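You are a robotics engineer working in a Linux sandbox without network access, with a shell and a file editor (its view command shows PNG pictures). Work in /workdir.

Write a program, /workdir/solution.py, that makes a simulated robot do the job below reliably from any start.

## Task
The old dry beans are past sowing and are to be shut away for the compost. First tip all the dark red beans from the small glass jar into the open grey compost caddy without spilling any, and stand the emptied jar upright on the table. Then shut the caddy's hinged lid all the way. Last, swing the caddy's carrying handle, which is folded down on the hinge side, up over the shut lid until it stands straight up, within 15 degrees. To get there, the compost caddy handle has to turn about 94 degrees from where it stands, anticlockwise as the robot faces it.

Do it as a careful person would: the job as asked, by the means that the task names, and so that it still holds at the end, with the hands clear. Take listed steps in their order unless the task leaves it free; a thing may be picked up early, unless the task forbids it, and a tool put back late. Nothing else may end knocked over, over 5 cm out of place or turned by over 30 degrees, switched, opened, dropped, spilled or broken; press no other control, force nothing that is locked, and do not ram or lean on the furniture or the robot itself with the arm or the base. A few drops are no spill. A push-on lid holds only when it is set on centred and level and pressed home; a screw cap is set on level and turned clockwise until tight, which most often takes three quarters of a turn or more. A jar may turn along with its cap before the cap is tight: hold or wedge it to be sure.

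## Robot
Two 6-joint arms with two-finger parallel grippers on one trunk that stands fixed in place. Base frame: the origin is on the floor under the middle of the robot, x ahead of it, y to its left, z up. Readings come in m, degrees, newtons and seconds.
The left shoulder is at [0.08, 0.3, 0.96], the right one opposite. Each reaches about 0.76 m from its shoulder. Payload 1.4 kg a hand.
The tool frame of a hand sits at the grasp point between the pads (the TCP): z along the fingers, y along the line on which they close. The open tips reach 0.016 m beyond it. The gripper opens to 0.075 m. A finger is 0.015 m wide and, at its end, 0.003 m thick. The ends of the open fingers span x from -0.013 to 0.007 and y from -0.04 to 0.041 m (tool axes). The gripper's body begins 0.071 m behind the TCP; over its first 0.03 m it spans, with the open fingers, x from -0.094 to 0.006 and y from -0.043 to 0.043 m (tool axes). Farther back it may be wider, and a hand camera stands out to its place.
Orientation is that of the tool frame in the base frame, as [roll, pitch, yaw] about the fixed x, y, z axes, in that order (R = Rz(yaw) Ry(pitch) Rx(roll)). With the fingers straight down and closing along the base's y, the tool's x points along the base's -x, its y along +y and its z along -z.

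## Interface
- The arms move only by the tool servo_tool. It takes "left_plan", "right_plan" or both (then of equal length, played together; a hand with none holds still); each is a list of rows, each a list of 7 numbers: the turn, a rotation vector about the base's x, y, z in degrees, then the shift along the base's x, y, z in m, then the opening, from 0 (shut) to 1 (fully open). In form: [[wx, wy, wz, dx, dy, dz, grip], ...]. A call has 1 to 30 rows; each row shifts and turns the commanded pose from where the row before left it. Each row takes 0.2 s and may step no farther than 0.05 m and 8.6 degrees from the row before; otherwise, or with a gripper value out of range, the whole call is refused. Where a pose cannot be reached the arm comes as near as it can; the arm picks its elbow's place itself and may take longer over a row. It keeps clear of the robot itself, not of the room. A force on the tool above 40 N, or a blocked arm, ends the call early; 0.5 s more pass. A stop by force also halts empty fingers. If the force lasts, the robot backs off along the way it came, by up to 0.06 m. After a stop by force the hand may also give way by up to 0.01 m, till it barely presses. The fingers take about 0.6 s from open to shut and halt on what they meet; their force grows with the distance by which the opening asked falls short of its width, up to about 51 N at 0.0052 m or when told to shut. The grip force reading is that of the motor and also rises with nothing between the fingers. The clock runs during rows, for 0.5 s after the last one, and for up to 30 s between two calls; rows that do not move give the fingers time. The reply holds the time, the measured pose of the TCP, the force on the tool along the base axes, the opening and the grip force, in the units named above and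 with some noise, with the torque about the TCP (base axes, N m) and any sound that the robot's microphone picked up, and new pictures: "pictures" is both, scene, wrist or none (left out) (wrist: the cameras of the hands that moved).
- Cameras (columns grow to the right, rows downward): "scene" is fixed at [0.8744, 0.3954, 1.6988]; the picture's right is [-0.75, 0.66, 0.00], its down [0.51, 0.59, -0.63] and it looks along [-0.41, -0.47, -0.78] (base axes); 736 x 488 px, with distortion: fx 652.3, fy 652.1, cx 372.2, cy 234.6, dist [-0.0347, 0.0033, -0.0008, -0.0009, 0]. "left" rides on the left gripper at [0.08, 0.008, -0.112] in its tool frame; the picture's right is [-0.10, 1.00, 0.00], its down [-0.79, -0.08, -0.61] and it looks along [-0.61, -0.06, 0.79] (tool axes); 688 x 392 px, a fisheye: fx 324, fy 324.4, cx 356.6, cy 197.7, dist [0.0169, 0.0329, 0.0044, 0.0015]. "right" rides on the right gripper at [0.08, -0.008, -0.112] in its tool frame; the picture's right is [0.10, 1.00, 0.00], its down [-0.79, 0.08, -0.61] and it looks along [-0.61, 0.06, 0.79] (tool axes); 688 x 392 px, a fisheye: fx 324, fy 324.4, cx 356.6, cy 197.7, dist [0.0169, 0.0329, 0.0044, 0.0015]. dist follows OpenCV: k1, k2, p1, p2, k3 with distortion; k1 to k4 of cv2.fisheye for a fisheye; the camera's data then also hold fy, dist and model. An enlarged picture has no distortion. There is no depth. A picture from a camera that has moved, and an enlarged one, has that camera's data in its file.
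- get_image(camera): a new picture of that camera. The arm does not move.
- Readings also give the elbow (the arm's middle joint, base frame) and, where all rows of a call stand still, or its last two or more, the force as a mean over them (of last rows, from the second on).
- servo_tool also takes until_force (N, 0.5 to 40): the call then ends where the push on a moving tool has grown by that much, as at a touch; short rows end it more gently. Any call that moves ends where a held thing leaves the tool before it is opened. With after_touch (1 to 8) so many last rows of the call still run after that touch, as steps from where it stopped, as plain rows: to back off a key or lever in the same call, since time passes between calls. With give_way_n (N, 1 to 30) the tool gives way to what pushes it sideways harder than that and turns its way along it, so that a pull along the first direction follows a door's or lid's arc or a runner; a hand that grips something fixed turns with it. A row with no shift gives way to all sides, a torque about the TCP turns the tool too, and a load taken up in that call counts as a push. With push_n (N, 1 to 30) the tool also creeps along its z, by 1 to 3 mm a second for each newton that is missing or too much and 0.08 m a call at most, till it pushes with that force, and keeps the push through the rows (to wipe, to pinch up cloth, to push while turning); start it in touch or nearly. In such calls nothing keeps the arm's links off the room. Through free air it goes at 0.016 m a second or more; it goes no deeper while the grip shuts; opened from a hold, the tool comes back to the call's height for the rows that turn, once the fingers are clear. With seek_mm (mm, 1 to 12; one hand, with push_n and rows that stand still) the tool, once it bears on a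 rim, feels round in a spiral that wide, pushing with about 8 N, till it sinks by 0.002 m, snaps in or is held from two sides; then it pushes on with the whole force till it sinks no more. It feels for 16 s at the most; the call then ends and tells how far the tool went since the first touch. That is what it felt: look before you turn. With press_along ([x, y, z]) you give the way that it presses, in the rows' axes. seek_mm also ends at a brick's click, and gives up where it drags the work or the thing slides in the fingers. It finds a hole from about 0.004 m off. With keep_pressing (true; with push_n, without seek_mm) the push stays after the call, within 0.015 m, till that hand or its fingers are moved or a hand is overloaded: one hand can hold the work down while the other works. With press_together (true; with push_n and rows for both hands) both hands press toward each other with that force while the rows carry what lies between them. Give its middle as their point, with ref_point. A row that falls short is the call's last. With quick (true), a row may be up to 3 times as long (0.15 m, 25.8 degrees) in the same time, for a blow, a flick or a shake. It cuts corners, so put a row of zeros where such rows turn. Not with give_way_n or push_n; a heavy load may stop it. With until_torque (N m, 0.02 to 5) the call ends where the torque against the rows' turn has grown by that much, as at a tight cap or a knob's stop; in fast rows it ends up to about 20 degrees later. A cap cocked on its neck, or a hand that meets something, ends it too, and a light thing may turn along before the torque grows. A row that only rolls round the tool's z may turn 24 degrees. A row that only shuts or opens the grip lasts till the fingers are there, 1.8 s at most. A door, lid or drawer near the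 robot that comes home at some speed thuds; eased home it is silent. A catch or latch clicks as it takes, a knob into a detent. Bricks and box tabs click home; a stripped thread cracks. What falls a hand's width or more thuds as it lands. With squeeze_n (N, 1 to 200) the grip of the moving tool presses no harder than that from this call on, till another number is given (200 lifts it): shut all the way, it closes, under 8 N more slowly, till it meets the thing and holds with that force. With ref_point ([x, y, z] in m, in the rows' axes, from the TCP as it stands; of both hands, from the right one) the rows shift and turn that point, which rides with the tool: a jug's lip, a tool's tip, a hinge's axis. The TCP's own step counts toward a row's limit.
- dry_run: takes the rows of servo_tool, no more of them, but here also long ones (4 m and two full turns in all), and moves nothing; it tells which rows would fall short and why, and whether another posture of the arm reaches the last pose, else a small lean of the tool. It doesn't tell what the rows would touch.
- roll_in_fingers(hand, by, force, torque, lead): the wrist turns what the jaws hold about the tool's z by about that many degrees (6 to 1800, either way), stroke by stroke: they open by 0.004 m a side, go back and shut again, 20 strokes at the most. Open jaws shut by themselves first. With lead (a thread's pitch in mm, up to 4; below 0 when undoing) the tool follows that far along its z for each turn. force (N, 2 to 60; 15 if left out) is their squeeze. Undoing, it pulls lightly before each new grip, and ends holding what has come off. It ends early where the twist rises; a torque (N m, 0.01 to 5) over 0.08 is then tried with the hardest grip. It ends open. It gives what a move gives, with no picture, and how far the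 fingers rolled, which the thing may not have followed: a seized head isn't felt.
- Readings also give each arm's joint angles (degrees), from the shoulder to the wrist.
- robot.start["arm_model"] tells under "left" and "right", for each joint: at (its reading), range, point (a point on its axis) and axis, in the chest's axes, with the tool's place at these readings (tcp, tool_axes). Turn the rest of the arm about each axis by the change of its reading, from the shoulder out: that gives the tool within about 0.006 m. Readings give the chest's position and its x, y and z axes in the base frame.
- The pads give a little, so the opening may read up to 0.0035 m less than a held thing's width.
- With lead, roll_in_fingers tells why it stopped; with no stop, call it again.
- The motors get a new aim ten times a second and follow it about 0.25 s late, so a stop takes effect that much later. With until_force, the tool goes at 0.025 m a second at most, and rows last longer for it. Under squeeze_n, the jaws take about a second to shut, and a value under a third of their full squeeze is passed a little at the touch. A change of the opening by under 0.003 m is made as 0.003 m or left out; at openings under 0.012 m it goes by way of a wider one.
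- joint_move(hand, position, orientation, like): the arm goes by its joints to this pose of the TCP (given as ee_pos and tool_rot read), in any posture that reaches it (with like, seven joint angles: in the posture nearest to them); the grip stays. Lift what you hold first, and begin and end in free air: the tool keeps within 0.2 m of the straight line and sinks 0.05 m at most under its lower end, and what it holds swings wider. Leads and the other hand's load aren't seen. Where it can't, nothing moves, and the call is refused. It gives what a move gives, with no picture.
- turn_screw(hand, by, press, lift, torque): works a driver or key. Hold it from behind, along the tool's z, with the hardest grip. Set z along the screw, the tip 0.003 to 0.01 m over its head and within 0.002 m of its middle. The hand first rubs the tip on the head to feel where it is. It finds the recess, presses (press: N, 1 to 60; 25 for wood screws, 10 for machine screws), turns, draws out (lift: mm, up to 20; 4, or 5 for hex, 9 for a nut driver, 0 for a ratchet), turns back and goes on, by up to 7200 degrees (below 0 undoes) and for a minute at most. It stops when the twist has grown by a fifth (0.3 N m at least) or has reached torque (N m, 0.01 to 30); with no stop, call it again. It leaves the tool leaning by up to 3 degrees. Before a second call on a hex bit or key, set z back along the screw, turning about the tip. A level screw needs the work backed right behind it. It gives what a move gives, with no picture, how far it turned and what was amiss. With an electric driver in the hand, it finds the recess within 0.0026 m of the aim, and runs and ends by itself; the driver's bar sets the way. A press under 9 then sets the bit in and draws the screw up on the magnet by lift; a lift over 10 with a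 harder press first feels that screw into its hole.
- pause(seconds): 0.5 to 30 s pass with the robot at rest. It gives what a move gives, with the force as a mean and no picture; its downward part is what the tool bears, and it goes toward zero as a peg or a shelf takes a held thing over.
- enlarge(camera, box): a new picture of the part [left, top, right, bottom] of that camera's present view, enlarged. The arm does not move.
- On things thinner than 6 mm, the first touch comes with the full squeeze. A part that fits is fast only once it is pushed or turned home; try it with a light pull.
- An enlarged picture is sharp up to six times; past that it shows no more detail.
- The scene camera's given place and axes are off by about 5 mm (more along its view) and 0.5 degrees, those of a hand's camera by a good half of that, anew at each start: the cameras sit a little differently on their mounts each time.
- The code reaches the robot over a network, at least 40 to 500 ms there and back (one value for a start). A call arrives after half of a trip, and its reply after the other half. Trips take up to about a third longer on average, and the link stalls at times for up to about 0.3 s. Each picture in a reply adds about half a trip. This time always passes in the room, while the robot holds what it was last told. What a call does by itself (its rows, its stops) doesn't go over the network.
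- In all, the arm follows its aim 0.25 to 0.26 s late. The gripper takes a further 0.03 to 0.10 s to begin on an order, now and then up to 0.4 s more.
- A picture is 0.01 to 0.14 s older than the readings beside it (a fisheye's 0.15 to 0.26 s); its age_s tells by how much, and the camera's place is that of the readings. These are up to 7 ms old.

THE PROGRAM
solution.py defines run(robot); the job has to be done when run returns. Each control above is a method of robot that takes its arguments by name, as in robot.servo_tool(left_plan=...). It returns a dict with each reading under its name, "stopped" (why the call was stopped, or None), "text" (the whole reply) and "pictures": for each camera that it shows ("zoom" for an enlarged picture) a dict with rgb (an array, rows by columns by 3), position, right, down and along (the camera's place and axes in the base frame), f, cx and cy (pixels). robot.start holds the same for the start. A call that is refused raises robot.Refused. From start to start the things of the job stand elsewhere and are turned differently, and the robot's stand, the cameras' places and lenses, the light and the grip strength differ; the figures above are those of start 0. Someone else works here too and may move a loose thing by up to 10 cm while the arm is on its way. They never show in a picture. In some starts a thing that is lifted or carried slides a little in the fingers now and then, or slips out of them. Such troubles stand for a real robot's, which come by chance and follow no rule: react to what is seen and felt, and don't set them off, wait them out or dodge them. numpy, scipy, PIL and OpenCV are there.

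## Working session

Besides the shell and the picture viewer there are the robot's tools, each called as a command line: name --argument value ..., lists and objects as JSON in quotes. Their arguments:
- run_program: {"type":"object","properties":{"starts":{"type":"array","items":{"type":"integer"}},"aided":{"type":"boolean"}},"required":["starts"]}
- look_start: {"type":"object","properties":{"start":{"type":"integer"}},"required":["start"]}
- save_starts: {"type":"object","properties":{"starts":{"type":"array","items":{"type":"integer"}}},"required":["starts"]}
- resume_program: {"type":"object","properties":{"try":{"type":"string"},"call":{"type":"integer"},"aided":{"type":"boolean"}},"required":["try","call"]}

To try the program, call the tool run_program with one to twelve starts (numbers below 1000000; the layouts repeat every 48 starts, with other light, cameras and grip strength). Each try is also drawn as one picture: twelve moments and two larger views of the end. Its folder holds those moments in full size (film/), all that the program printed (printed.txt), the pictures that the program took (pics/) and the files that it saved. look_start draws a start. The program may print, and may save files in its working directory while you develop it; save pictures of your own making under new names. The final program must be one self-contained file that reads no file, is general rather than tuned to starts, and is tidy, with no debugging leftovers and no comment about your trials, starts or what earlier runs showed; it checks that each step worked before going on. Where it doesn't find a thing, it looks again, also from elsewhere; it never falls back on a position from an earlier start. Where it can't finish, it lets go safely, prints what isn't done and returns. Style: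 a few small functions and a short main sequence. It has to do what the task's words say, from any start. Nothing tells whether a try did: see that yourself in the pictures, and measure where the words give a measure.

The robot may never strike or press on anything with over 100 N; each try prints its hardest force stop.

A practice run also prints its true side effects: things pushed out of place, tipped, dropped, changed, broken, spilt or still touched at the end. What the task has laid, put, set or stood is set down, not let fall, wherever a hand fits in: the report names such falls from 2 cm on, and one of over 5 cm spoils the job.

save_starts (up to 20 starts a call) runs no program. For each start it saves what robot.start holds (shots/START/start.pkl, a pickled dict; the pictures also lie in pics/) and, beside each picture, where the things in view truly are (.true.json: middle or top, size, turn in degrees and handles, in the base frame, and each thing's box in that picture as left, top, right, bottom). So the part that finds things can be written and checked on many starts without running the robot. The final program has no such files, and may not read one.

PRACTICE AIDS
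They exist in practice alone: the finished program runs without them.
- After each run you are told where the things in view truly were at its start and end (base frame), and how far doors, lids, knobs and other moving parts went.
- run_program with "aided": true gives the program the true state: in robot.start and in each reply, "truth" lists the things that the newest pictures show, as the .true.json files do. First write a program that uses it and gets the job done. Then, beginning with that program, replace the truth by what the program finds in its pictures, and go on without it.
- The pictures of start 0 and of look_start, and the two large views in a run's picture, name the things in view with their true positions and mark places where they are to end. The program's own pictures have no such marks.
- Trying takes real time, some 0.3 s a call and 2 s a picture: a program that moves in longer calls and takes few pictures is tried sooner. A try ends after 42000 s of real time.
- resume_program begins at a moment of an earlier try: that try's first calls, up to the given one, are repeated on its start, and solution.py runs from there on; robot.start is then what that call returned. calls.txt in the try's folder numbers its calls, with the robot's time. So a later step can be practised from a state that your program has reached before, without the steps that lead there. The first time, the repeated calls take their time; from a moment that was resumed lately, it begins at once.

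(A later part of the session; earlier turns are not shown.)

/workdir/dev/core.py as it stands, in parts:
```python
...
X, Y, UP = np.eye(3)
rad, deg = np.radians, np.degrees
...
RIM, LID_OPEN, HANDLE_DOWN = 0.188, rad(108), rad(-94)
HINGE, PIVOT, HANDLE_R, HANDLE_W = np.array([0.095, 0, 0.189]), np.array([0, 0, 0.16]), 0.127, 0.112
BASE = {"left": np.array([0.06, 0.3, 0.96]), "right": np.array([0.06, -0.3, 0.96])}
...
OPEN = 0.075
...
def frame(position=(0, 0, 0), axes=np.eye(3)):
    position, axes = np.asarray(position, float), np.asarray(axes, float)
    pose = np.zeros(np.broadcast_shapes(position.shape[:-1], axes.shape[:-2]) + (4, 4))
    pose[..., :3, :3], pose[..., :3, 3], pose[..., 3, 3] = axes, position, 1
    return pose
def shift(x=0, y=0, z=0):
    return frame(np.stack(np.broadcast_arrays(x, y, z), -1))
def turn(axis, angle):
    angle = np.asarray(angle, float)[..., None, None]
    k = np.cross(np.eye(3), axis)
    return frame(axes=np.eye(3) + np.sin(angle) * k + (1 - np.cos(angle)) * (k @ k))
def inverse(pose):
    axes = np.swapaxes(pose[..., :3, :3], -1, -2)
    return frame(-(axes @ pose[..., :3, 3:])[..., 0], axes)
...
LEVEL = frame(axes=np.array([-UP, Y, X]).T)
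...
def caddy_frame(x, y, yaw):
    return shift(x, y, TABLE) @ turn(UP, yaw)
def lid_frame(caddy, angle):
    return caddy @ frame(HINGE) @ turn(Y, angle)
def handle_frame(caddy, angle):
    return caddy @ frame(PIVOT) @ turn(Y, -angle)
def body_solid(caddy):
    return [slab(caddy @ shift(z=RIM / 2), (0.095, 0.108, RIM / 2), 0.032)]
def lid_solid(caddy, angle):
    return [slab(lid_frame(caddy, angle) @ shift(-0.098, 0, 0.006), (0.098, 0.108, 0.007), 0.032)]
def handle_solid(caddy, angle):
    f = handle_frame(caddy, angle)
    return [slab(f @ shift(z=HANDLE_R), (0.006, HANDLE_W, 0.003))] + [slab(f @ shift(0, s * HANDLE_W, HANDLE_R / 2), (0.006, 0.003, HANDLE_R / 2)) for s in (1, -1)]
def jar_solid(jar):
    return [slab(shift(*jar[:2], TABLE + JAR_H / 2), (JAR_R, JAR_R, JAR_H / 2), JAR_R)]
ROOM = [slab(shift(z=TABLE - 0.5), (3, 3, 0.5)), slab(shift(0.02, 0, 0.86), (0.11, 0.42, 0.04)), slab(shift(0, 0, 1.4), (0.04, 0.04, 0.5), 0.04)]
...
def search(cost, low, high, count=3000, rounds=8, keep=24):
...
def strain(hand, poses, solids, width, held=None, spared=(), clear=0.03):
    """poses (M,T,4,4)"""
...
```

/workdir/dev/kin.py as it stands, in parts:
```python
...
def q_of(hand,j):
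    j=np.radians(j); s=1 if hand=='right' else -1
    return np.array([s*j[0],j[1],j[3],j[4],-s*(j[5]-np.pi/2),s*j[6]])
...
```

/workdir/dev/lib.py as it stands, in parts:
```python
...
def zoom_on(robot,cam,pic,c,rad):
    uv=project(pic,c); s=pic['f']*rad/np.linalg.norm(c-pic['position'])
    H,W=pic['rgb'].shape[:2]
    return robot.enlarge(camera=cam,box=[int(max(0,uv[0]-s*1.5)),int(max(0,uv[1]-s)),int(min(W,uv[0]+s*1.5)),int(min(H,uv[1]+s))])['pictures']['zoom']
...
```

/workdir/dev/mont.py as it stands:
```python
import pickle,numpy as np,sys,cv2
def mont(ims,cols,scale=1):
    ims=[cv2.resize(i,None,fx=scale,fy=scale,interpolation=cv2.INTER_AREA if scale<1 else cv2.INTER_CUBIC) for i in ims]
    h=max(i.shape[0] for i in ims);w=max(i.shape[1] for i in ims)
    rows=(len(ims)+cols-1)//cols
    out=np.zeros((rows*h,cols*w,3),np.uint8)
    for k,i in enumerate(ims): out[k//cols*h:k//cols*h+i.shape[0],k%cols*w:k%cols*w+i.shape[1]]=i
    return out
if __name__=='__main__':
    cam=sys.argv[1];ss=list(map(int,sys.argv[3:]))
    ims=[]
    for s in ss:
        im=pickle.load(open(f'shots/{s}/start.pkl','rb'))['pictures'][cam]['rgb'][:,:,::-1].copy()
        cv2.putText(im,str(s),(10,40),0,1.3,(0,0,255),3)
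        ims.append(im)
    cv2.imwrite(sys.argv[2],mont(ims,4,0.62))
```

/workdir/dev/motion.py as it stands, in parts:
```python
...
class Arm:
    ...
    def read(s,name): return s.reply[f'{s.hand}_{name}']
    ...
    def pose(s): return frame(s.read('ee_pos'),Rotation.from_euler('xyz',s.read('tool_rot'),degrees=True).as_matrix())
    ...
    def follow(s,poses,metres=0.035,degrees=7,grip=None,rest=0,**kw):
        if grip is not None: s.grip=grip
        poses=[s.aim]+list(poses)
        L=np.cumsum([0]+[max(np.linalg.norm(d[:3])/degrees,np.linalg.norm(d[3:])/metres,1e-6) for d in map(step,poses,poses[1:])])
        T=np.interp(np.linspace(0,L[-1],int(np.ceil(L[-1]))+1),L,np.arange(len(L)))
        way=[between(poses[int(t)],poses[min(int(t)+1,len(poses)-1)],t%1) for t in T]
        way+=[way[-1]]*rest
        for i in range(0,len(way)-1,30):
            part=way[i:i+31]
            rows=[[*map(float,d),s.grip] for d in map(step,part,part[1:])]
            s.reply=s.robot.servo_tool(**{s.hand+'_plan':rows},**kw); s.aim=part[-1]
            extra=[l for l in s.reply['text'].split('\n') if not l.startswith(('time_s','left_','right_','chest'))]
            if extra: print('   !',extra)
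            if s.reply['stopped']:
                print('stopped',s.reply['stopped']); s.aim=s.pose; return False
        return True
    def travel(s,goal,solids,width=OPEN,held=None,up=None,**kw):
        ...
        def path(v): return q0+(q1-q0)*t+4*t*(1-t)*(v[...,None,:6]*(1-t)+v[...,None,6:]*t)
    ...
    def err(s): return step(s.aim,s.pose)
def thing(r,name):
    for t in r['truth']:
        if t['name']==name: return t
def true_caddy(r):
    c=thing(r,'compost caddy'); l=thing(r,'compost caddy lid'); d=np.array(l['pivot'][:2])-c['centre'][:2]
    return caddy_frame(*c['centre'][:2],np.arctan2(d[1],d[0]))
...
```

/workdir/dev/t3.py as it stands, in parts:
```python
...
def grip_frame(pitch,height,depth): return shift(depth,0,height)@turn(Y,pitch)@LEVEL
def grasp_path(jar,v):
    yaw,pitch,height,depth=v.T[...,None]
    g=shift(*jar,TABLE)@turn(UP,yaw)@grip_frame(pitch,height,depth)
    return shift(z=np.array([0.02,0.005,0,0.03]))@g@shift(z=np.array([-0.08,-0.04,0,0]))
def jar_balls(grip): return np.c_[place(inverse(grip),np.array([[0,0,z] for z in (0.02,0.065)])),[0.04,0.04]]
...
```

View /workdir/dev/v.png

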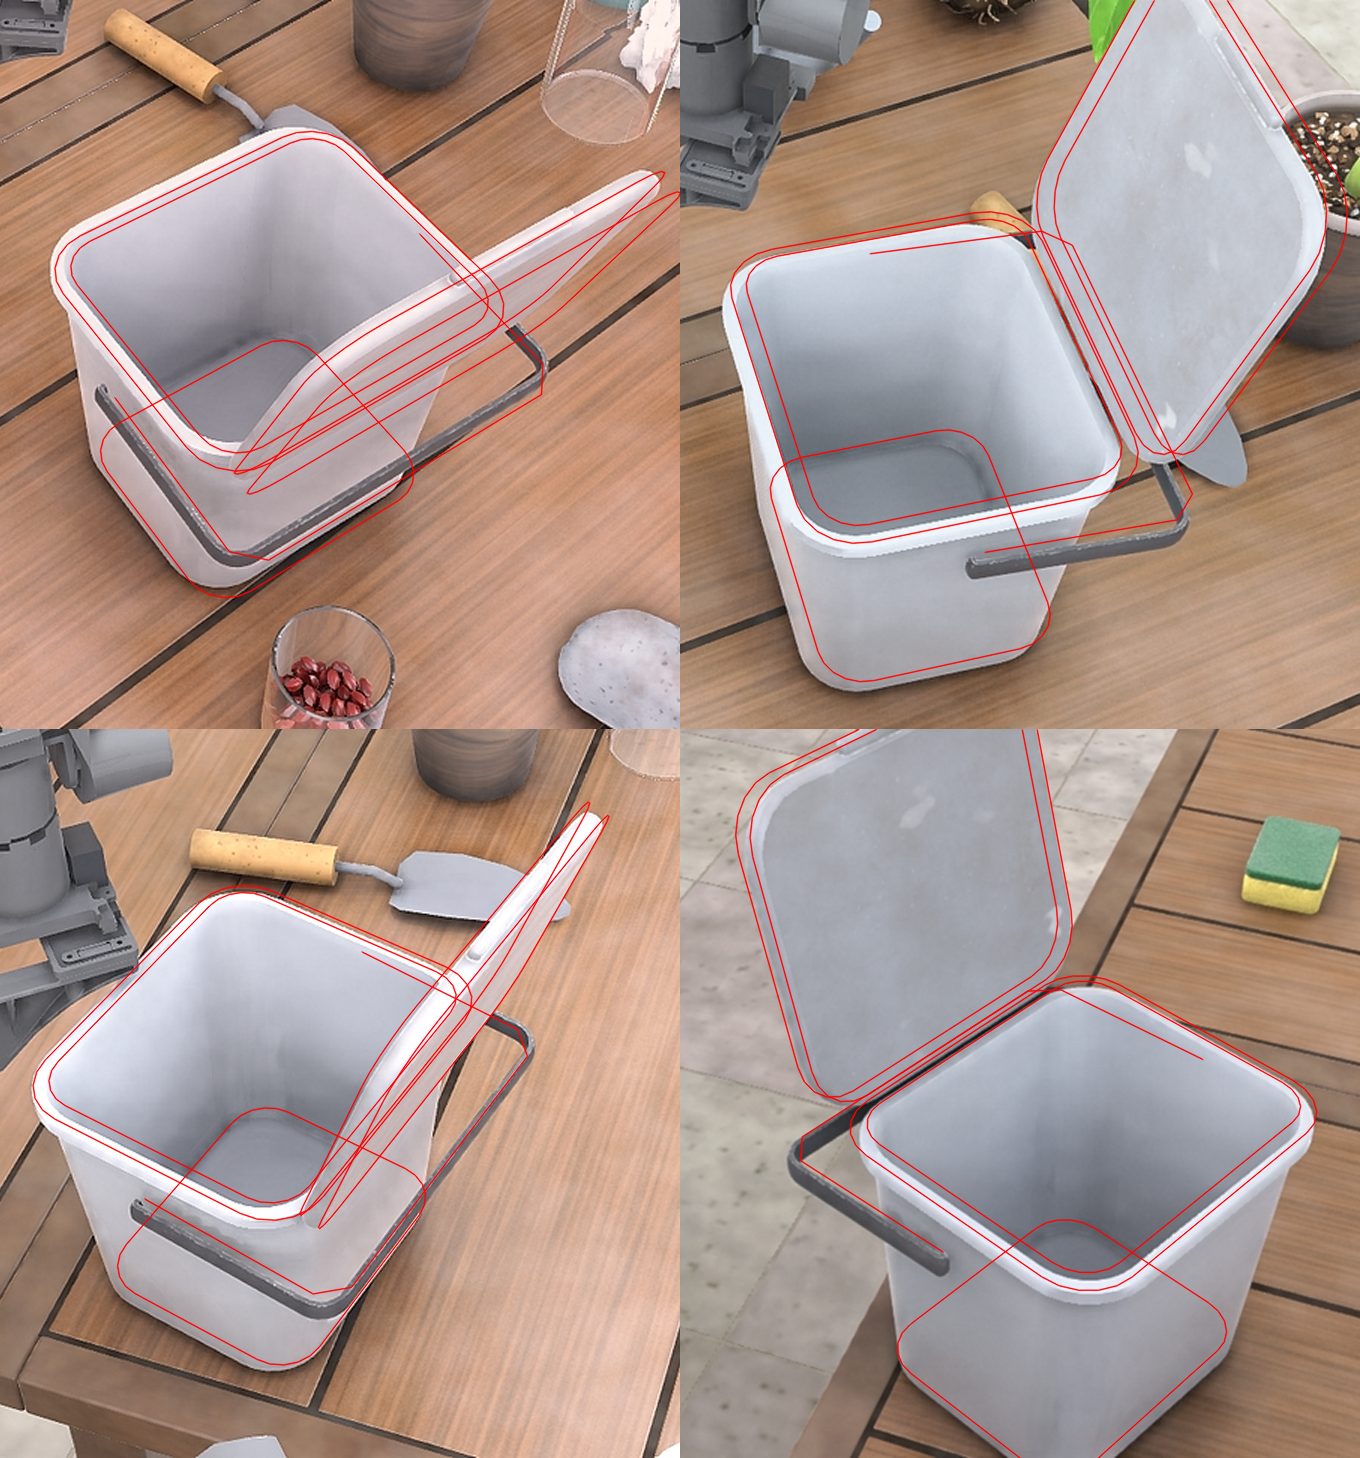

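```bash
cd /workdir/dev; python3 - <<'E'
import pickle,cv2
from mont import mont
o=pickle.load(open('../runs/010_start41/out.pkl','rb'))
ims=[r['pictures']['right']['rgb'][:,:,::-1] for r in o if 'right' in r['pictures']]
cv2.imwrite('v2.png',mont([ims[i] for i in (0,1,2,4,7,8,9,10,11,12,13)]+[cv2.resize(cv2.imread('../runs/010_start41/pics/004_zoom.png'),(594,392))],3,0.75))
E
```

```text
(no output)
```

View /workdir/dev/v2.png

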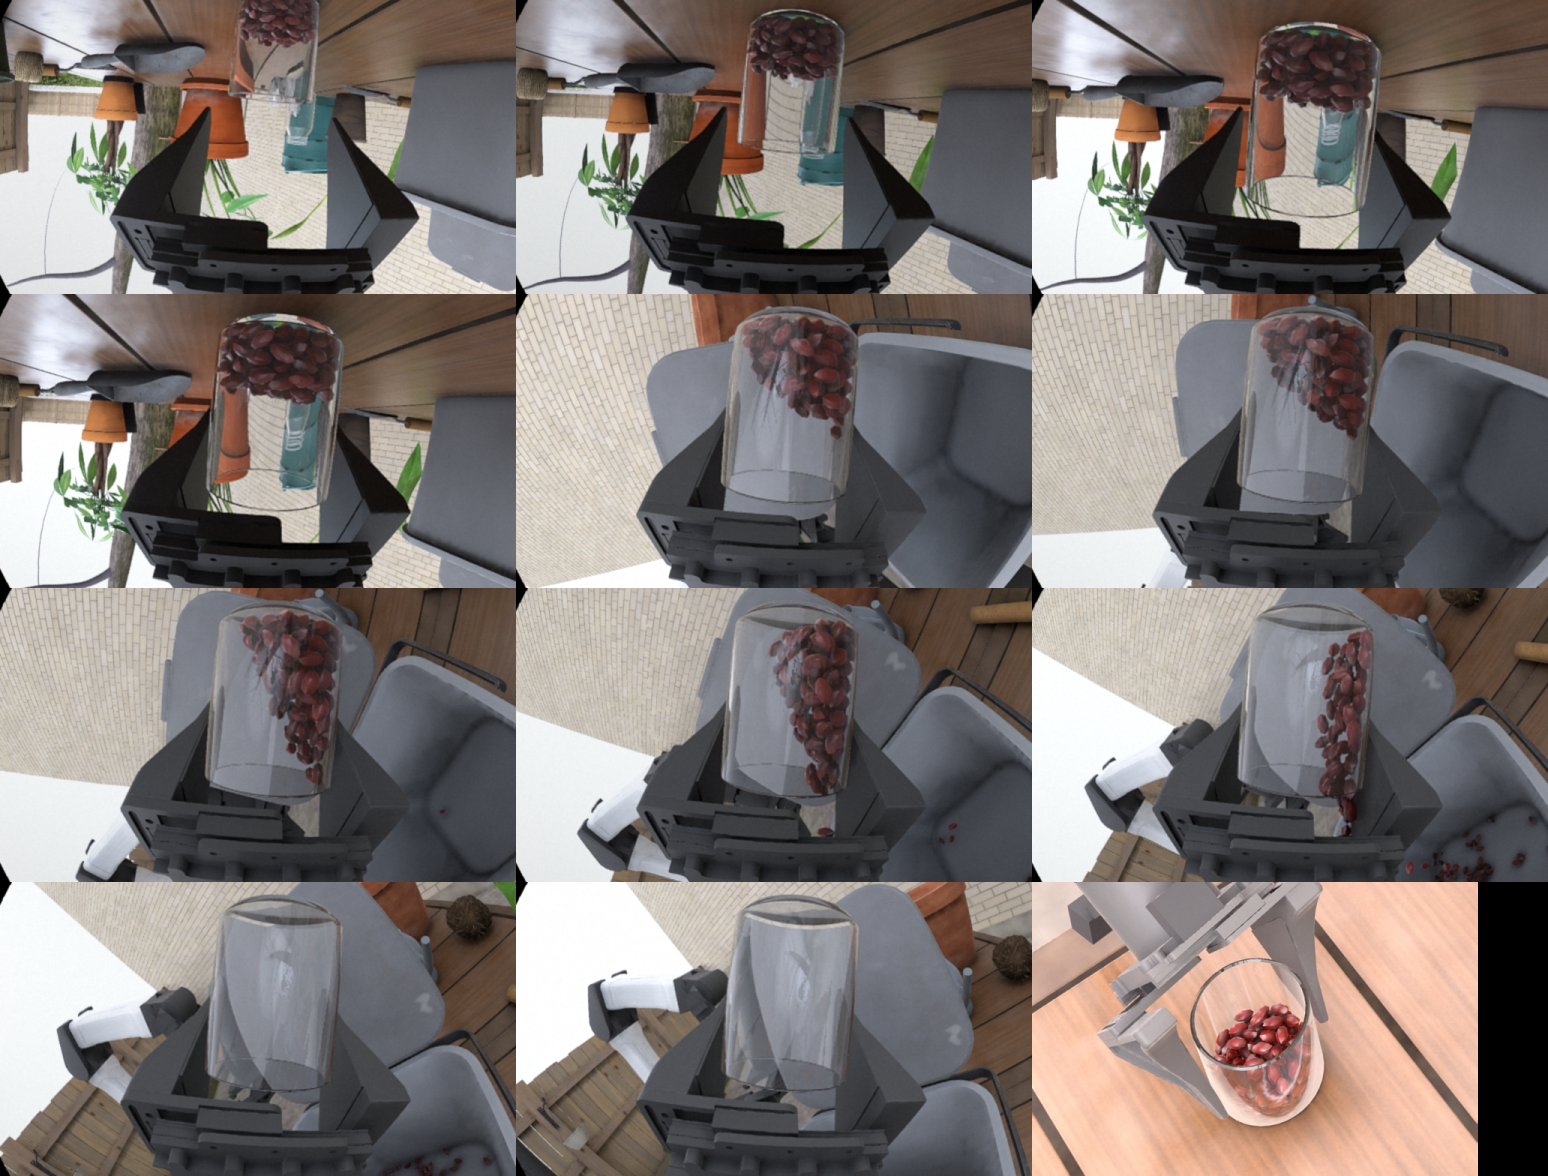

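```bash
cd /workdir/dev; cat > t4.py <<'E'
from motion import *
import pickle,time
def attitude(yaw,pitch,roll): return turn(UP,yaw)@turn(Y,pitch)@LEVEL@turn(UP,roll)
def bearing(hand,c): d=c[:3,3]-BASE[hand]; return np.arctan2(d[1],d[0])
def lid_path(hand,c,v,angles,lift=0):
    x0,x1,y,a0,a1,p0,p1,r0,r1=v.T[...,None]
    s=1-angles/LID_OPEN
    tip=(lid_frame(c,angles)@shift(-(x0+(x1-x0)*s),y,0.016+lift))[...,:3,3]
    return frame(tip)@attitude(bearing(hand,c)+a0+(a1-a0)*s,p0+(p1-p0)*s,r0+(r1-r0)*s)@shift(z=-0.012)
def plan_lid(hand,c):
    angles=rad(np.linspace(118,0,9)); W=ROOM+body_solid(c)+handle_solid(c,HANDLE_DOWN)
    def cost(v): return strain(hand,lid_path(hand,c,v,angles),W,0,spared=lid_solid(c,angles),clear=0.025)+((v[:,:2]-.16)**2).sum(-1)*100+v[:,2]**2*20+.05*((v[:,3]-v[:,4])**2+(v[:,5]-v[:,6])**2+(v[:,7]-v[:,8])**2)
    return search(cost,[.1,.12,-.08,-1.6,-1.6,-.3,.3,-2,-2],[.17,.175,.08,1.6,1.6,1.3,1.57,2,2],rounds=12)
def handle_path(hand,c,v,angles,back=0):
    """grip the side arm: closing along the hinge axis"""
    side,flip,r,b0,b1,sk=v.T[...,None]
    s=1-angles/HANDLE_DOWN
    at=(handle_frame(c,angles)@shift(0,np.sign(side)*HANDLE_W,r))[...,:3,3]
    return frame(at,c[:3,:3])@turn(Y,b0+(b1-b0)*s)@turn(UP,sk+np.pi*(flip>0))@turn(Y,np.pi/2)@LEVEL@shift(z=-back)
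if __name__=='__main__':
  L=pickle.load(open('/workdir/dev/layouts.pkl','rb'))
  for s,l in L.items():
    c=caddy_frame(*l['caddy']); print(s,round(deg(l['caddy'][2])),*[(h,'%.2f'%plan_lid(h,c)[1]) for h in BASE])
E
cat > ../solution.py <<'E'
import sys; sys.path.insert(0,'/workdir/dev')
from lib import zoom_on
from t4 import *
def run(robot):
    sc=robot.start['pictures']['scene']; out=[]
    c=true_caddy(robot.start); jar=np.array(thing(robot.start,'jar of bean seeds')['centre'][:2])
    W=ROOM+body_solid(c)+lid_solid(c,LID_OPEN)+handle_solid(c,HANDLE_DOWN)+jar_solid(jar)
    arms={h:Arm(robot,h) for h in BASE}
    plans={h:plan_lid(h,c) for h in BASE}; h=min(plans,key=lambda h:plans[h][1]); v=plans[h][0]; print(h,plans[h][1],v[:3],deg(v[3:])); A=arms[h]
    angles=rad(np.r_[118,np.arange(108,-20,-8)]); P=lid_path(h,c,v[None],angles)[0]
    A.travel(lid_path(h,c,v[None],angles,0.03)[0,0],W,grip=0,rest=2,pictures='both')
    for a,p in zip(angles,P):
        A.follow([p],metres=.012,rest=3); cc=thing(A.reply,'compost caddy')
        print(round(deg(a)),'lid',thing(A.reply,'compost caddy lid')['now'],cc['centre'],cc['tilt'],'err',A.err()[3:],'F',A.read('contact_force'))
    zoom_on(robot,'scene',sc,c[:3,3]+[0,0,.18],.18)
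    A.follow([shift(z=.1)@A.aim],rest=3,pictures='both'); print(thing(A.reply,'compost caddy lid'))
E
sed -i "s/('time_s','left_','right_','chest'))\]/('time_s','left_','right_','chest')) and 'allow a turn' not in l]/" motion.py
```

```text
(no output)
```

run_program --starts '[41]' --aided true

```text
start 41: the program ran to its end; ended at 39 s after 20 calls; force stops 0; side effects: none; picture: runs/011_start41/film.png
truly, at the start (base frame, m): jar of bean seeds middle [0.492, -0.242, 0.783], turned -147.0 degrees; compost caddy middle [0.504, 0.074, 0.834], turned -12.0 degrees; patio table top [0.68, -0.085, 0.74], turned -90.0 degrees; compost caddy lid middle [0.531, 0.201, 1.019], turned to 108.0 degrees (shut 0.0, open 108.0); compost caddy handle middle [0.524, 0.165, 0.893], turned to -94.0 degrees (shut -94.0, open 94.0); sponge middle [0.48, 0.515, 0.756]; soil scoop middle [0.68, -0.42, 0.761], turned -80.0 degrees; green mixing tub middle [0.51, -0.65, 0.776], turned -90.0 degrees
truly, at the end (base frame, m): jar of bean seeds middle [0.492, -0.242, 0.783], turned -147.0 degrees; compost caddy middle [0.504, 0.073, 0.834], turned -12.0 degrees; patio table top [0.68, -0.085, 0.74], turned -90.0 degrees; compost caddy lid middle [0.504, 0.073, 0.935], turned to -0.0 degrees (shut 0.0, open 108.0); compost caddy handle middle [0.524, 0.165, 0.893], turned to -94.0 degrees (shut -94.0, open 94.0); soil scoop middle [0.68, -0.42, 0.761], turned -80.0 degrees; green mixing tub middle [0.51, -0.65, 0.776], turned -90.0 degrees; monstera plant label middle [0.77, -0.44, 0.741], turned -86.0 degrees
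truly, parts that move: compost caddy lid turns from 0 (shut) to 108 (open) degrees: 108 at the start, -0 to 108 on the way, -0 at the end; compost caddy handle turns from -94 (shut) to 94 (open) degrees: -94 at the start, -94 to -94 on the way, -94 at the end; leaf stalk turns from 0 (shut) to 60 (open) degrees: -0 at the start, -0 to -0 on the way, -0 at the end
left 0.4227362124900118 [0.1685 0.1578 0.0151] [ -7.8864 -14.5694  50.7585  63.7791 -18.8574  -2.3099]
  travel left cost 0.83 gap 0.002
118 lid 108.0 [0.504, 0.074, 0.834] 0 err [ 0.0037  0.0009 -0.0037] F [3.5, 1.0, 0.6]
108 lid 108.0 [0.504, 0.074, 0.834] 0 err [-0.0001  0.0018  0.0014] F [-4.3, 0.8, -4.2]
100 lid 100.9 [0.504, 0.074, 0.834] 0 err [-0.0009  0.0017  0.0004] F [-5.0, 0.0, -3.5]
92 lid 94.0 [0.504, 0.074, 0.834] 0 err [0.0004 0.0021 0.0031] F [-5.3, 1.2, -5.3]
84 lid 86.0 [0.504, 0.074, 0.834] 0 err [-0.0001  0.0012  0.0035] F [-2.4, 1.4, -1.3]
76 lid 2.5 [0.504, 0.074, 0.834] 0 err [0.0009 0.0012 0.0037] F [-4.9, 2.3, -4.6]
68 lid 2.5 [0.504, 0.074, 0.834] 0 err [-0.0008  0.0022  0.0046] F [-1.1, 1.1, 0.5]
60 lid 2.5 [0.504, 0.074, 0.834] 0 err [-0.0004  0.0013  0.0049] F [-1.3, 0.7, 0.1]
52 lid 2.5 [0.504, 0.074, 0.834] 0 err [-0.0001  0.0011 -0.0008] F [4.3, -1.0, 2.1]
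44 lid 2.5 [0.504, 0.074, 0.834] 0 err [-0.0012  0.0016  0.0048] F [1.7, 0.4, 1.7]
36 lid 2.5 [0.504, 0.074, 0.834] 0 err [-0.0005  0.0009  0.0033] F [1.3, 0.4, 2.7]
28 lid 2.5 [0.504, 0.074, 0.834] 0 err [-0.0002  0.001   0.0028] F [1.1, -0.6, 0.6]
20 lid 2.5 [0.504, 0.074, 0.834] 0 err [-0.0003  0.0013 -0.0009] F [2.2, -1.3, 2.0]
12 lid 2.5 [0.504, 0.074, 0.834] 0 err [0.0001 0.0027 0.0047] F [1.1, -0.4, 1.9]
4 lid 2.5 [0.504, 0.074, 0.834] 0 err [0.0005 0.0009 0.0078] F [-1.2, 0.4, 0.8]
   ! ['heard: click']
-4 lid 0.2 [0.504, 0.074, 0.834] 0 err [0.0015 0.0007 0.0171] F [2.0, 0.0, 5.2]
-12 lid -0.0 [0.504, 0.074, 0.834] 0 err [ 0.0012 -0.001   0.0373] F [2.1, -1.7, 13.0]
{'name': 'compost caddy lid', 'centre': [0.504, 0.073, 0.935], 'handles': [[0.483, -0.025, 0.933]], 'moves': 'turns', 'axis': [-0.98, 0.21, 0.0], 'pivot': [0.524, 0.166, 0.929], 'now': -0.0, 'shut_open': [0.0, 108.0]}
```

```bash
cd /workdir; cat runs/$(ls runs | tail -1)/printed.txt | head -12 | cut -c1-220; cd dev; python3 t4.py | tr -d "()'," | paste - - - 
```

```text
left 0.4227362124900118 [0.1685 0.1578 0.0151] [ -7.8864 -14.5694  50.7585  63.7791 -18.8574  -2.3099]
  travel left cost 0.83 gap 0.002
118 lid 108.0 [0.504, 0.074, 0.834] 0 err [ 0.0037  0.0009 -0.0037] F [3.5, 1.0, 0.6]
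108 lid 108.0 [0.504, 0.074, 0.834] 0 err [-0.0001  0.0018  0.0014] F [-4.3, 0.8, -4.2]
100 lid 100.9 [0.504, 0.074, 0.834] 0 err [-0.0009  0.0017  0.0004] F [-5.0, 0.0, -3.5]
92 lid 94.0 [0.504, 0.074, 0.834] 0 err [0.0004 0.0021 0.0031] F [-5.3, 1.2, -5.3]
84 lid 86.0 [0.504, 0.074, 0.834] 0 err [-0.0001  0.0012  0.0035] F [-2.4, 1.4, -1.3]
76 lid 2.5 [0.504, 0.074, 0.834] 0 err [0.0009 0.0012 0.0037] F [-4.9, 2.3, -4.6]
68 lid 2.5 [0.504, 0.074, 0.834] 0 err [-0.0008  0.0022  0.0046] F [-1.1, 1.1, 0.5]
60 lid 2.5 [0.504, 0.074, 0.834] 0 err [-0.0004  0.0013  0.0049] F [-1.3, 0.7, 0.1]
52 lid 2.5 [0.504, 0.074, 0.834] 0 err [-0.0001  0.0011 -0.0008] F [4.3, -1.0, 2.1]
44 lid 2.5 [0.504, 0.074, 0.834] 0 err [-0.0012  0.0016  0.0048] F [1.7, 0.4, 1.7]
0 -88 left 0.43 right 0.45	1 -77 left 0.46 right 0.49	2 -48 left 0.45 right 0.53
3 243 left 0.46 right 0.53	4 263 left 0.43 right 0.46	5 125 left 0.40 right 0.52
6 149 left 0.41 right 0.45	7 -65 left 0.46 right 0.46	8 259 left 0.47 right 0.44
9 140 left 0.42 right 0.45	10 -38 left 0.46 right 0.52	11 -73 left 0.44 right 0.49
12 -45 left 0.42 right 0.46	13 251 left 0.44 right 0.53	14 -50 left 0.49 right 0.54
15 35 left 0.43 right 53.40	16 118 left 0.42 right 0.48	17 109 left 0.42 right 0.45
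18 49 left 0.44 right 0.47	19 196 left 0.44 right 0.53	20 92 left 0.44 right 0.53
21 -22 left 0.43 right 0.45	22 -21 left 0.42 right 0.50	23 119 left 0.43 right 0.48
24 59 left 0.43 right 0.46	25 76 left 0.40 right 0.45	26 157 left 0.46 right 0.48
27 159 left 0.45 right 0.49	28 -17 left 0.43 right 0.43	29 37 left 0.45 right 52.42
30 225 left 0.43 right 0.53	31 -23 left 0.41 right 0.44	32 135 left 0.44 right 0.49
33 -58 left 0.41 right 0.45	34 -57 left 0.43 right 0.44	35 116 left 0.42 right 0.51
36 94 left 0.42 right 0.50	37 145 left 0.51 right 0.43	38 87 left 0.43 right 0.45
39 62 left 0.52 right 54.53	40 97 left 0.48 right 0.40	41 78 left 0.42 right 0.45
42 256 left 0.44 right 0.42	43 156 left 0.50 right 0.48	44 155 left 0.47 right 0.47
45 169 left 0.48 right 0.47	46 138 left 0.45 right 0.44	47 254 left 0.42 right 0.49
```

```bash
cd /workdir/dev; cat > t5.py <<'E'
from t4 import *
def strap(u):
    """frame on the handle's strap: x along motion (-x of handle frame), z pointing inward"""
    corner=0.015; half=HANDLE_W-corner; arc=corner*np.pi/2
    a=np.abs(u); s=np.sign(u)
    xi=np.clip((a-half)/corner,0,np.pi/2)
    return shift(0,s*np.minimum(a,half),HANDLE_R-corner)@turn(X,-s*xi)@shift(0,s*np.maximum(a-half-arc,0),corner)@turn(X,np.pi)
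def handle_path(c,v,angles,back=0):
    u,flip,g0,g1,k0,k1=v.T[...,None]
    s=1-angles/HANDLE_DOWN
    return handle_frame(c,angles)@strap(u)@turn(Y,g0+(g1-g0)*s)@turn(X,k0+(k1-k0)*s)@turn(UP,np.pi/2*np.sign(flip))@shift(z=-back)
def plan_handle(hand,c):
    angles=np.linspace(HANDLE_DOWN,0,7); W=ROOM+body_solid(c)+lid_solid(c,0)
    def cost(v):
        P=handle_path(c,v,angles); ap=np.concatenate([P[:,:1]@shift(z=np.array([-.06,-.03,0]))],1)
        return strain(hand,P,W,.012,spared=handle_solid(c,angles),clear=.02)+strain(hand,ap,W,.04,spared=handle_solid(c,HANDLE_DOWN),clear=.02)+strain(hand,P[:,-1:]@shift(z=np.array([0,-.05])),W,.04)+.1*(v[:,2:]**2).sum(-1)+.1*((v[:,2]-v[:,3])**2+(v[:,4]-v[:,5])**2)
    return search(cost,[-.15,-1,-1.7,-1.7,-1.1,-1.1],[.15,1,1.7,1.7,1.1,1.1],rounds=10,count=4000)
if __name__=='__main__':
  L=pickle.load(open('/workdir/dev/layouts.pkl','rb'))
  for s,l in L.items():
    c=caddy_frame(*l['caddy']); R={h:plan_handle(h,c) for h in BASE}; h=min(R,key=lambda h:R[h][1]); v=R[h][0]
    print(s,round(deg(l['caddy'][2])),'%.2f %.2f'%(R['left'][1],R['right'][1]),h[0],'%.3f'%v[0],deg(v[2:]).round().astype(int))
E
python3 t5.py | paste - -
cat > ../solution.py <<'E'
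import sys; sys.path.insert(0,'/workdir/dev')
from lib import zoom_on
from t5 import *
def run(robot):
    sc=robot.start['pictures']['scene']; out=[]
    c=true_caddy(robot.start); jar=np.array(thing(robot.start,'jar of bean seeds')['centre'][:2])
    W=ROOM+body_solid(c)+lid_solid(c,0)+handle_solid(c,HANDLE_DOWN)+jar_solid(jar)
    arms={h:Arm(robot,h) for h in BASE}
    h='left'; v,cost=plan_handle(h,c); print(h,cost,v[:2],deg(v[2:])); A=arms[h]
    angles=rad(np.r_[-94,-85,-75,-60,-45,-30,-15,0]); P=handle_path(c,v[None],angles)[0]
    A.travel(P[0]@shift(z=-.06),W,grip=.55,rest=2,pictures='both')
    A.follow([P[0]],metres=.012,rest=2,pictures='wrist')
    zoom_on(robot,'scene',sc,P[0,:3,3],.1)
    A.follow([P[0]],grip=0,squeeze_n=12,rest=4); print('width',A.read('gripper_width'),A.read('grip_force'))
    for k,(a,p) in enumerate(zip(angles,P)):
        A.follow([p],metres=.012,rest=2); cc=thing(A.reply,'compost caddy')
        print(round(deg(a)),'handle',thing(A.reply,'compost caddy handle')['now'],cc['centre'],cc['tilt'],'err',A.err()[3:],'F',A.read('contact_force'),A.read('gripper_width'))
        if k in (2,4,5,7):
            A.follow([p],grip=.5,rest=6); print('   opened: handle',thing(A.reply,'compost caddy handle')['now'])
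            if k<7: A.follow([p],grip=0,rest=4)
    A.follow([A.aim@shift(z=-.06)],rest=3,pictures='both'); print(thing(A.reply,'compost caddy handle'))
    zoom_on(robot,'scene',sc,c[:3,3]+[0,0,.18],.18)
E
```

```text
0 -88 0.09 0.09 l -0.113 [10  9 30 22]	1 -77 0.09 0.09 l -0.114 [12  7 33 26]
2 -48 0.11 0.09 r -0.114 [10 10 31 26]	3 243 0.09 0.16 l -0.114 [11  7 31 22]
4 263 0.10 0.11 l -0.114 [15  2 34 27]	5 125 0.11 0.12 l -0.097 [ 16  -5 -35 -33]
6 149 0.25 0.09 r 0.116 [ 12   8 -36 -25]	7 -65 0.09 0.09 r -0.113 [12  5 30 25]
8 259 0.09 0.11 l -0.113 [11  7 33 25]	9 140 0.22 0.09 r 0.116 [ 14   3 -34 -25]
10 -38 0.98 0.09 r -0.114 [11  9 34 26]	11 -73 0.09 0.09 l -0.112 [10 10 33 27]
12 -45 0.22 0.09 r -0.114 [10  9 33 28]	13 251 0.10 0.21 l -0.112 [13  6 28 28]
14 -50 0.14 0.09 r -0.113 [11  9 35 28]	15 35 0.09 106.13 l 0.113 [ 10   8 -31 -26]
16 118 0.20 0.10 r 0.116 [ 14   5 -36 -22]	17 109 0.25 0.10 r 0.117 [ 14   5 -37 -21]
18 49 0.09 4.98 l 0.113 [ 10  10 -33 -30]	19 196 0.12 0.29 l -0.110 [14 -2 21 27]
20 92 0.09 0.09 r 0.113 [ 10   8 -32 -27]	21 -22 0.27 0.09 r -0.113 [11  7 32 28]
22 -21 0.33 0.09 r -0.114 [ 9 11 31 26]	23 119 0.17 0.09 r 0.114 [ 13   4 -32 -22]
24 59 0.09 0.52 l 0.113 [ 12   6 -30 -27]	25 76 0.15 0.60 l 0.112 [ 18  -4 -18 -19]
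26 157 0.25 0.09 r 0.113 [ 10   9 -33 -25]	27 159 0.26 0.09 r 0.112 [ 11   8 -30 -24]
28 -17 0.16 0.09 r -0.113 [11  8 33 23]	29 37 0.09 109.08 l 0.112 [ 11   8 -32 -21]
30 225 0.10 0.35 l -0.114 [13  6 40 29]	31 -23 0.28 0.09 r -0.114 [11  8 33 25]
32 135 0.16 0.09 r 0.113 [ 11   8 -33 -30]	33 -58 0.13 0.09 r -0.115 [14  2 34 26]
34 -57 0.20 0.09 r -0.112 [12  6 30 25]	35 116 0.24 0.09 r 0.114 [ 11   7 -35 -25]
36 94 0.14 0.09 r 0.113 [ 11   8 -35 -25]	37 145 0.35 0.12 r 0.111 [ 18   7 -42 -31]
38 87 0.09 0.09 r 0.112 [ 11   8 -33 -24]	39 62 0.09 12.85 l 0.112 [ 10  10 -33 -26]
40 97 0.38 0.20 r -0.098 [ 27  18 -40 -34]	41 78 0.11 0.10 r 0.115 [  9  12 -34 -14]
42 256 0.10 0.21 l -0.115 [16  1 35 25]	43 156 0.42 0.09 r 0.114 [ 10  10 -34 -30]
44 155 0.28 0.09 r 0.112 [ 11   7 -31 -26]	45 169 0.31 0.10 r 0.109 [ 12   4 -34 -31]
46 138 0.28 0.10 r 0.115 [ 14   3 -34 -23]	47 254 0.11 0.19 l -0.113 [16  1 27 20]
```

resume_program --try "011_start41" --call 20 --aided true

```text
start 41: the program ran to its end; ended at 86 s after 21 calls; force stops 0; side effects: none; picture: runs/012_start41/film.png
truly, at the start (base frame, m): jar of bean seeds middle [0.492, -0.242, 0.783], turned -147.0 degrees; compost caddy middle [0.504, 0.074, 0.834], turned -12.0 degrees; patio table top [0.68, -0.085, 0.74], turned -90.0 degrees; compost caddy lid middle [0.531, 0.201, 1.019], turned to 108.0 degrees (shut 0.0, open 108.0); compost caddy handle middle [0.524, 0.165, 0.893], turned to -94.0 degrees (shut -94.0, open 94.0); sponge middle [0.48, 0.515, 0.756]; soil scoop middle [0.68, -0.42, 0.761], turned -80.0 degrees; green mixing tub middle [0.51, -0.65, 0.776], turned -90.0 degrees
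truly, at the end (base frame, m): jar of bean seeds middle [0.492, -0.242, 0.783], turned -147.0 degrees; compost caddy middle [0.505, 0.064, 0.834], turned -11.0 degrees; patio table top [0.68, -0.085, 0.74], turned -90.0 degrees; compost caddy lid middle [0.505, 0.063, 0.935], turned to -0.0 degrees (shut 0.0, open 108.0); compost caddy handle middle [0.508, 0.078, 0.993], turned to -8.8 degrees (shut -94.0, open 94.0); soil scoop middle [0.68, -0.42, 0.761], turned -80.0 degrees; green mixing tub middle [0.51, -0.65, 0.776], turned -90.0 degrees
truly, parts that move: compost caddy lid turns from 0 (shut) to 108 (open) degrees: 108 at the start, -0 to 108 on the way, -0 at the end; compost caddy handle turns from -94 (shut) to 94 (open) degrees: -94 at the start, -94 to -8.8 on the way, -8.8 at the end; leaf stalk turns from 0 (shut) to 60 (open) degrees: -0 at the start, -0 to -0 on the way, -0 at the end
left 0.10767028575841628 [ 0.1073 -1.    ] [ 12.789    3.5807 -25.7717 -23.7396]
  travel left cost 0.07 gap 0.047
width 0.0157 11.6
-94 handle -94.0 [0.504, 0.074, 0.834] 0 err [-0.0011  0.0017  0.0043] F [-0.6, 0.4, 0.7] 0.0157
-85 handle -87.0 [0.504, 0.075, 0.834] 0 err [-0.0004  0.0023  0.0011] F [0.8, 0.6, -2.9] 0.0157
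-75 handle -78.3 [0.503, 0.075, 0.834] 0 err [-0.0015  0.0029 -0.0006] F [-0.4, 2.2, -3.3] 0.0154
   opened: handle -84.1
-60 handle -66.0 [0.504, 0.071, 0.834] 0 err [-0.0033  0.0006 -0.004 ] F [1.3, 1.8, -3.6] 0.015
-45 handle -53.3 [0.504, 0.069, 0.834] 0 err [-0.0016  0.0026 -0.0052] F [0.0, 2.2, -1.9] 0.0147
   opened: handle -58.8
-30 handle -40.1 [0.505, 0.066, 0.834] 0 err [ 0.0011  0.0033 -0.0024] F [0.7, 1.2, -1.6] 0.0143
   opened: handle -45.4
-15 handle -24.2 [0.504, 0.065, 0.834] 0 err [0.0002 0.0031 0.0016] F [-2.1, 2.2, -0.9] 0.015
0 handle -8.8 [0.505, 0.064, 0.834] 0 err [0.0014 0.0027 0.0063] F [-1.5, 3.2, -0.3] 0.015
   opened: handle -8.8
{'name': 'compost caddy handle', 'centre': [0.508, 0.078, 0.993], 'handles': [[0.509, 0.083, 1.026]], 'moves': 'turns', 'axis': [0.98, -0.2, 0.0], 'pivot': [0.505, 0.064, 0.9], 'now': -8.8, 'shut_open': [-94.0, 94.0]}
```

```bash
cd /workdir/dev; cat > ../solution.py <<'E'
import sys; sys.path.insert(0,'/workdir/dev')
import pickle,kin
from motion import *
from t3 import grip_frame,grasp_path,jar_balls,pour_path
def run(robot):
    sc=robot.start['pictures']['scene']; out=[]
    c=true_caddy(robot.start); jar=np.array(thing(robot.start,'jar of bean seeds')['centre'][:2])
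    W=ROOM+body_solid(c)+lid_solid(c,LID_OPEN)+handle_solid(c,HANDLE_DOWN)
    A=Arm(robot,'right')
    v,cost=search(lambda v:strain('right',grasp_path(jar,v),W,OPEN,clear=0.02)+(v[:,1]-rad(25))**2+(30*(v[:,2]-.055))**2*.3+(50*(v[:,3]-.008))**2*.3+.1*(v[:,0]-np.arctan2(jar[1]+.3,jar[0]-.06))**2,[-2.5,rad(10),.04,-.006],[2,rad(50),.072,.015])
    P=grasp_path(jar,v[None])[0]; grip=grip_frame(*v[1:]); held=jar_balls(grip)
    def log(tag):
        j=thing(A.reply,'jar of bean seeds'); q=kin.q_of('right',A.read('joint angles'))
        out.append((tag,A.q,q,j,A.read('contact_force')))
        print(tag,deg(q-A.q).round(1),(A.err()[3:]*1000).round(),'true-read',((j['centre']-(A.pose@inverse(grip)@shift(z=.0425))[:3,3])*1000).round() if tag[0]=='L' else '',j['tilt'],A.read('contact_force'))
    def tour(tag):
        for r,z,yaw in [(.5,1.0,-.2),(.5,1.1,-.2),(.6,1.1,-.2),(.68,1.05,-.2),(.68,.95,-.2),(.6,.9,-.1),(.45,.9,0)]:
            A.follow([shift(.06,-.3,z-.05)@turn(UP,yaw)@shift(r)@grip],rest=2); log(tag)
        for k in range(2): A.reply=robot.pause(seconds=1.5); log(tag+'p')
    A.follow([shift(z=.07)@A.aim]); tour('E')
    A.travel(P[0],W+jar_solid(jar)); A.follow(P[1:3],metres=.015,rest=2); log('G')
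    A.follow([A.aim],grip=0,squeeze_n=30,rest=3); log('L0')
    A.follow([P[3]],metres=.015,rest=2); log('L'); A.follow([shift(z=.1)@P[3]],rest=2); log('L')
    tour('L')
    pickle.dump(out,open('out.pkl','wb'))
E
```

```text
(no output)
```

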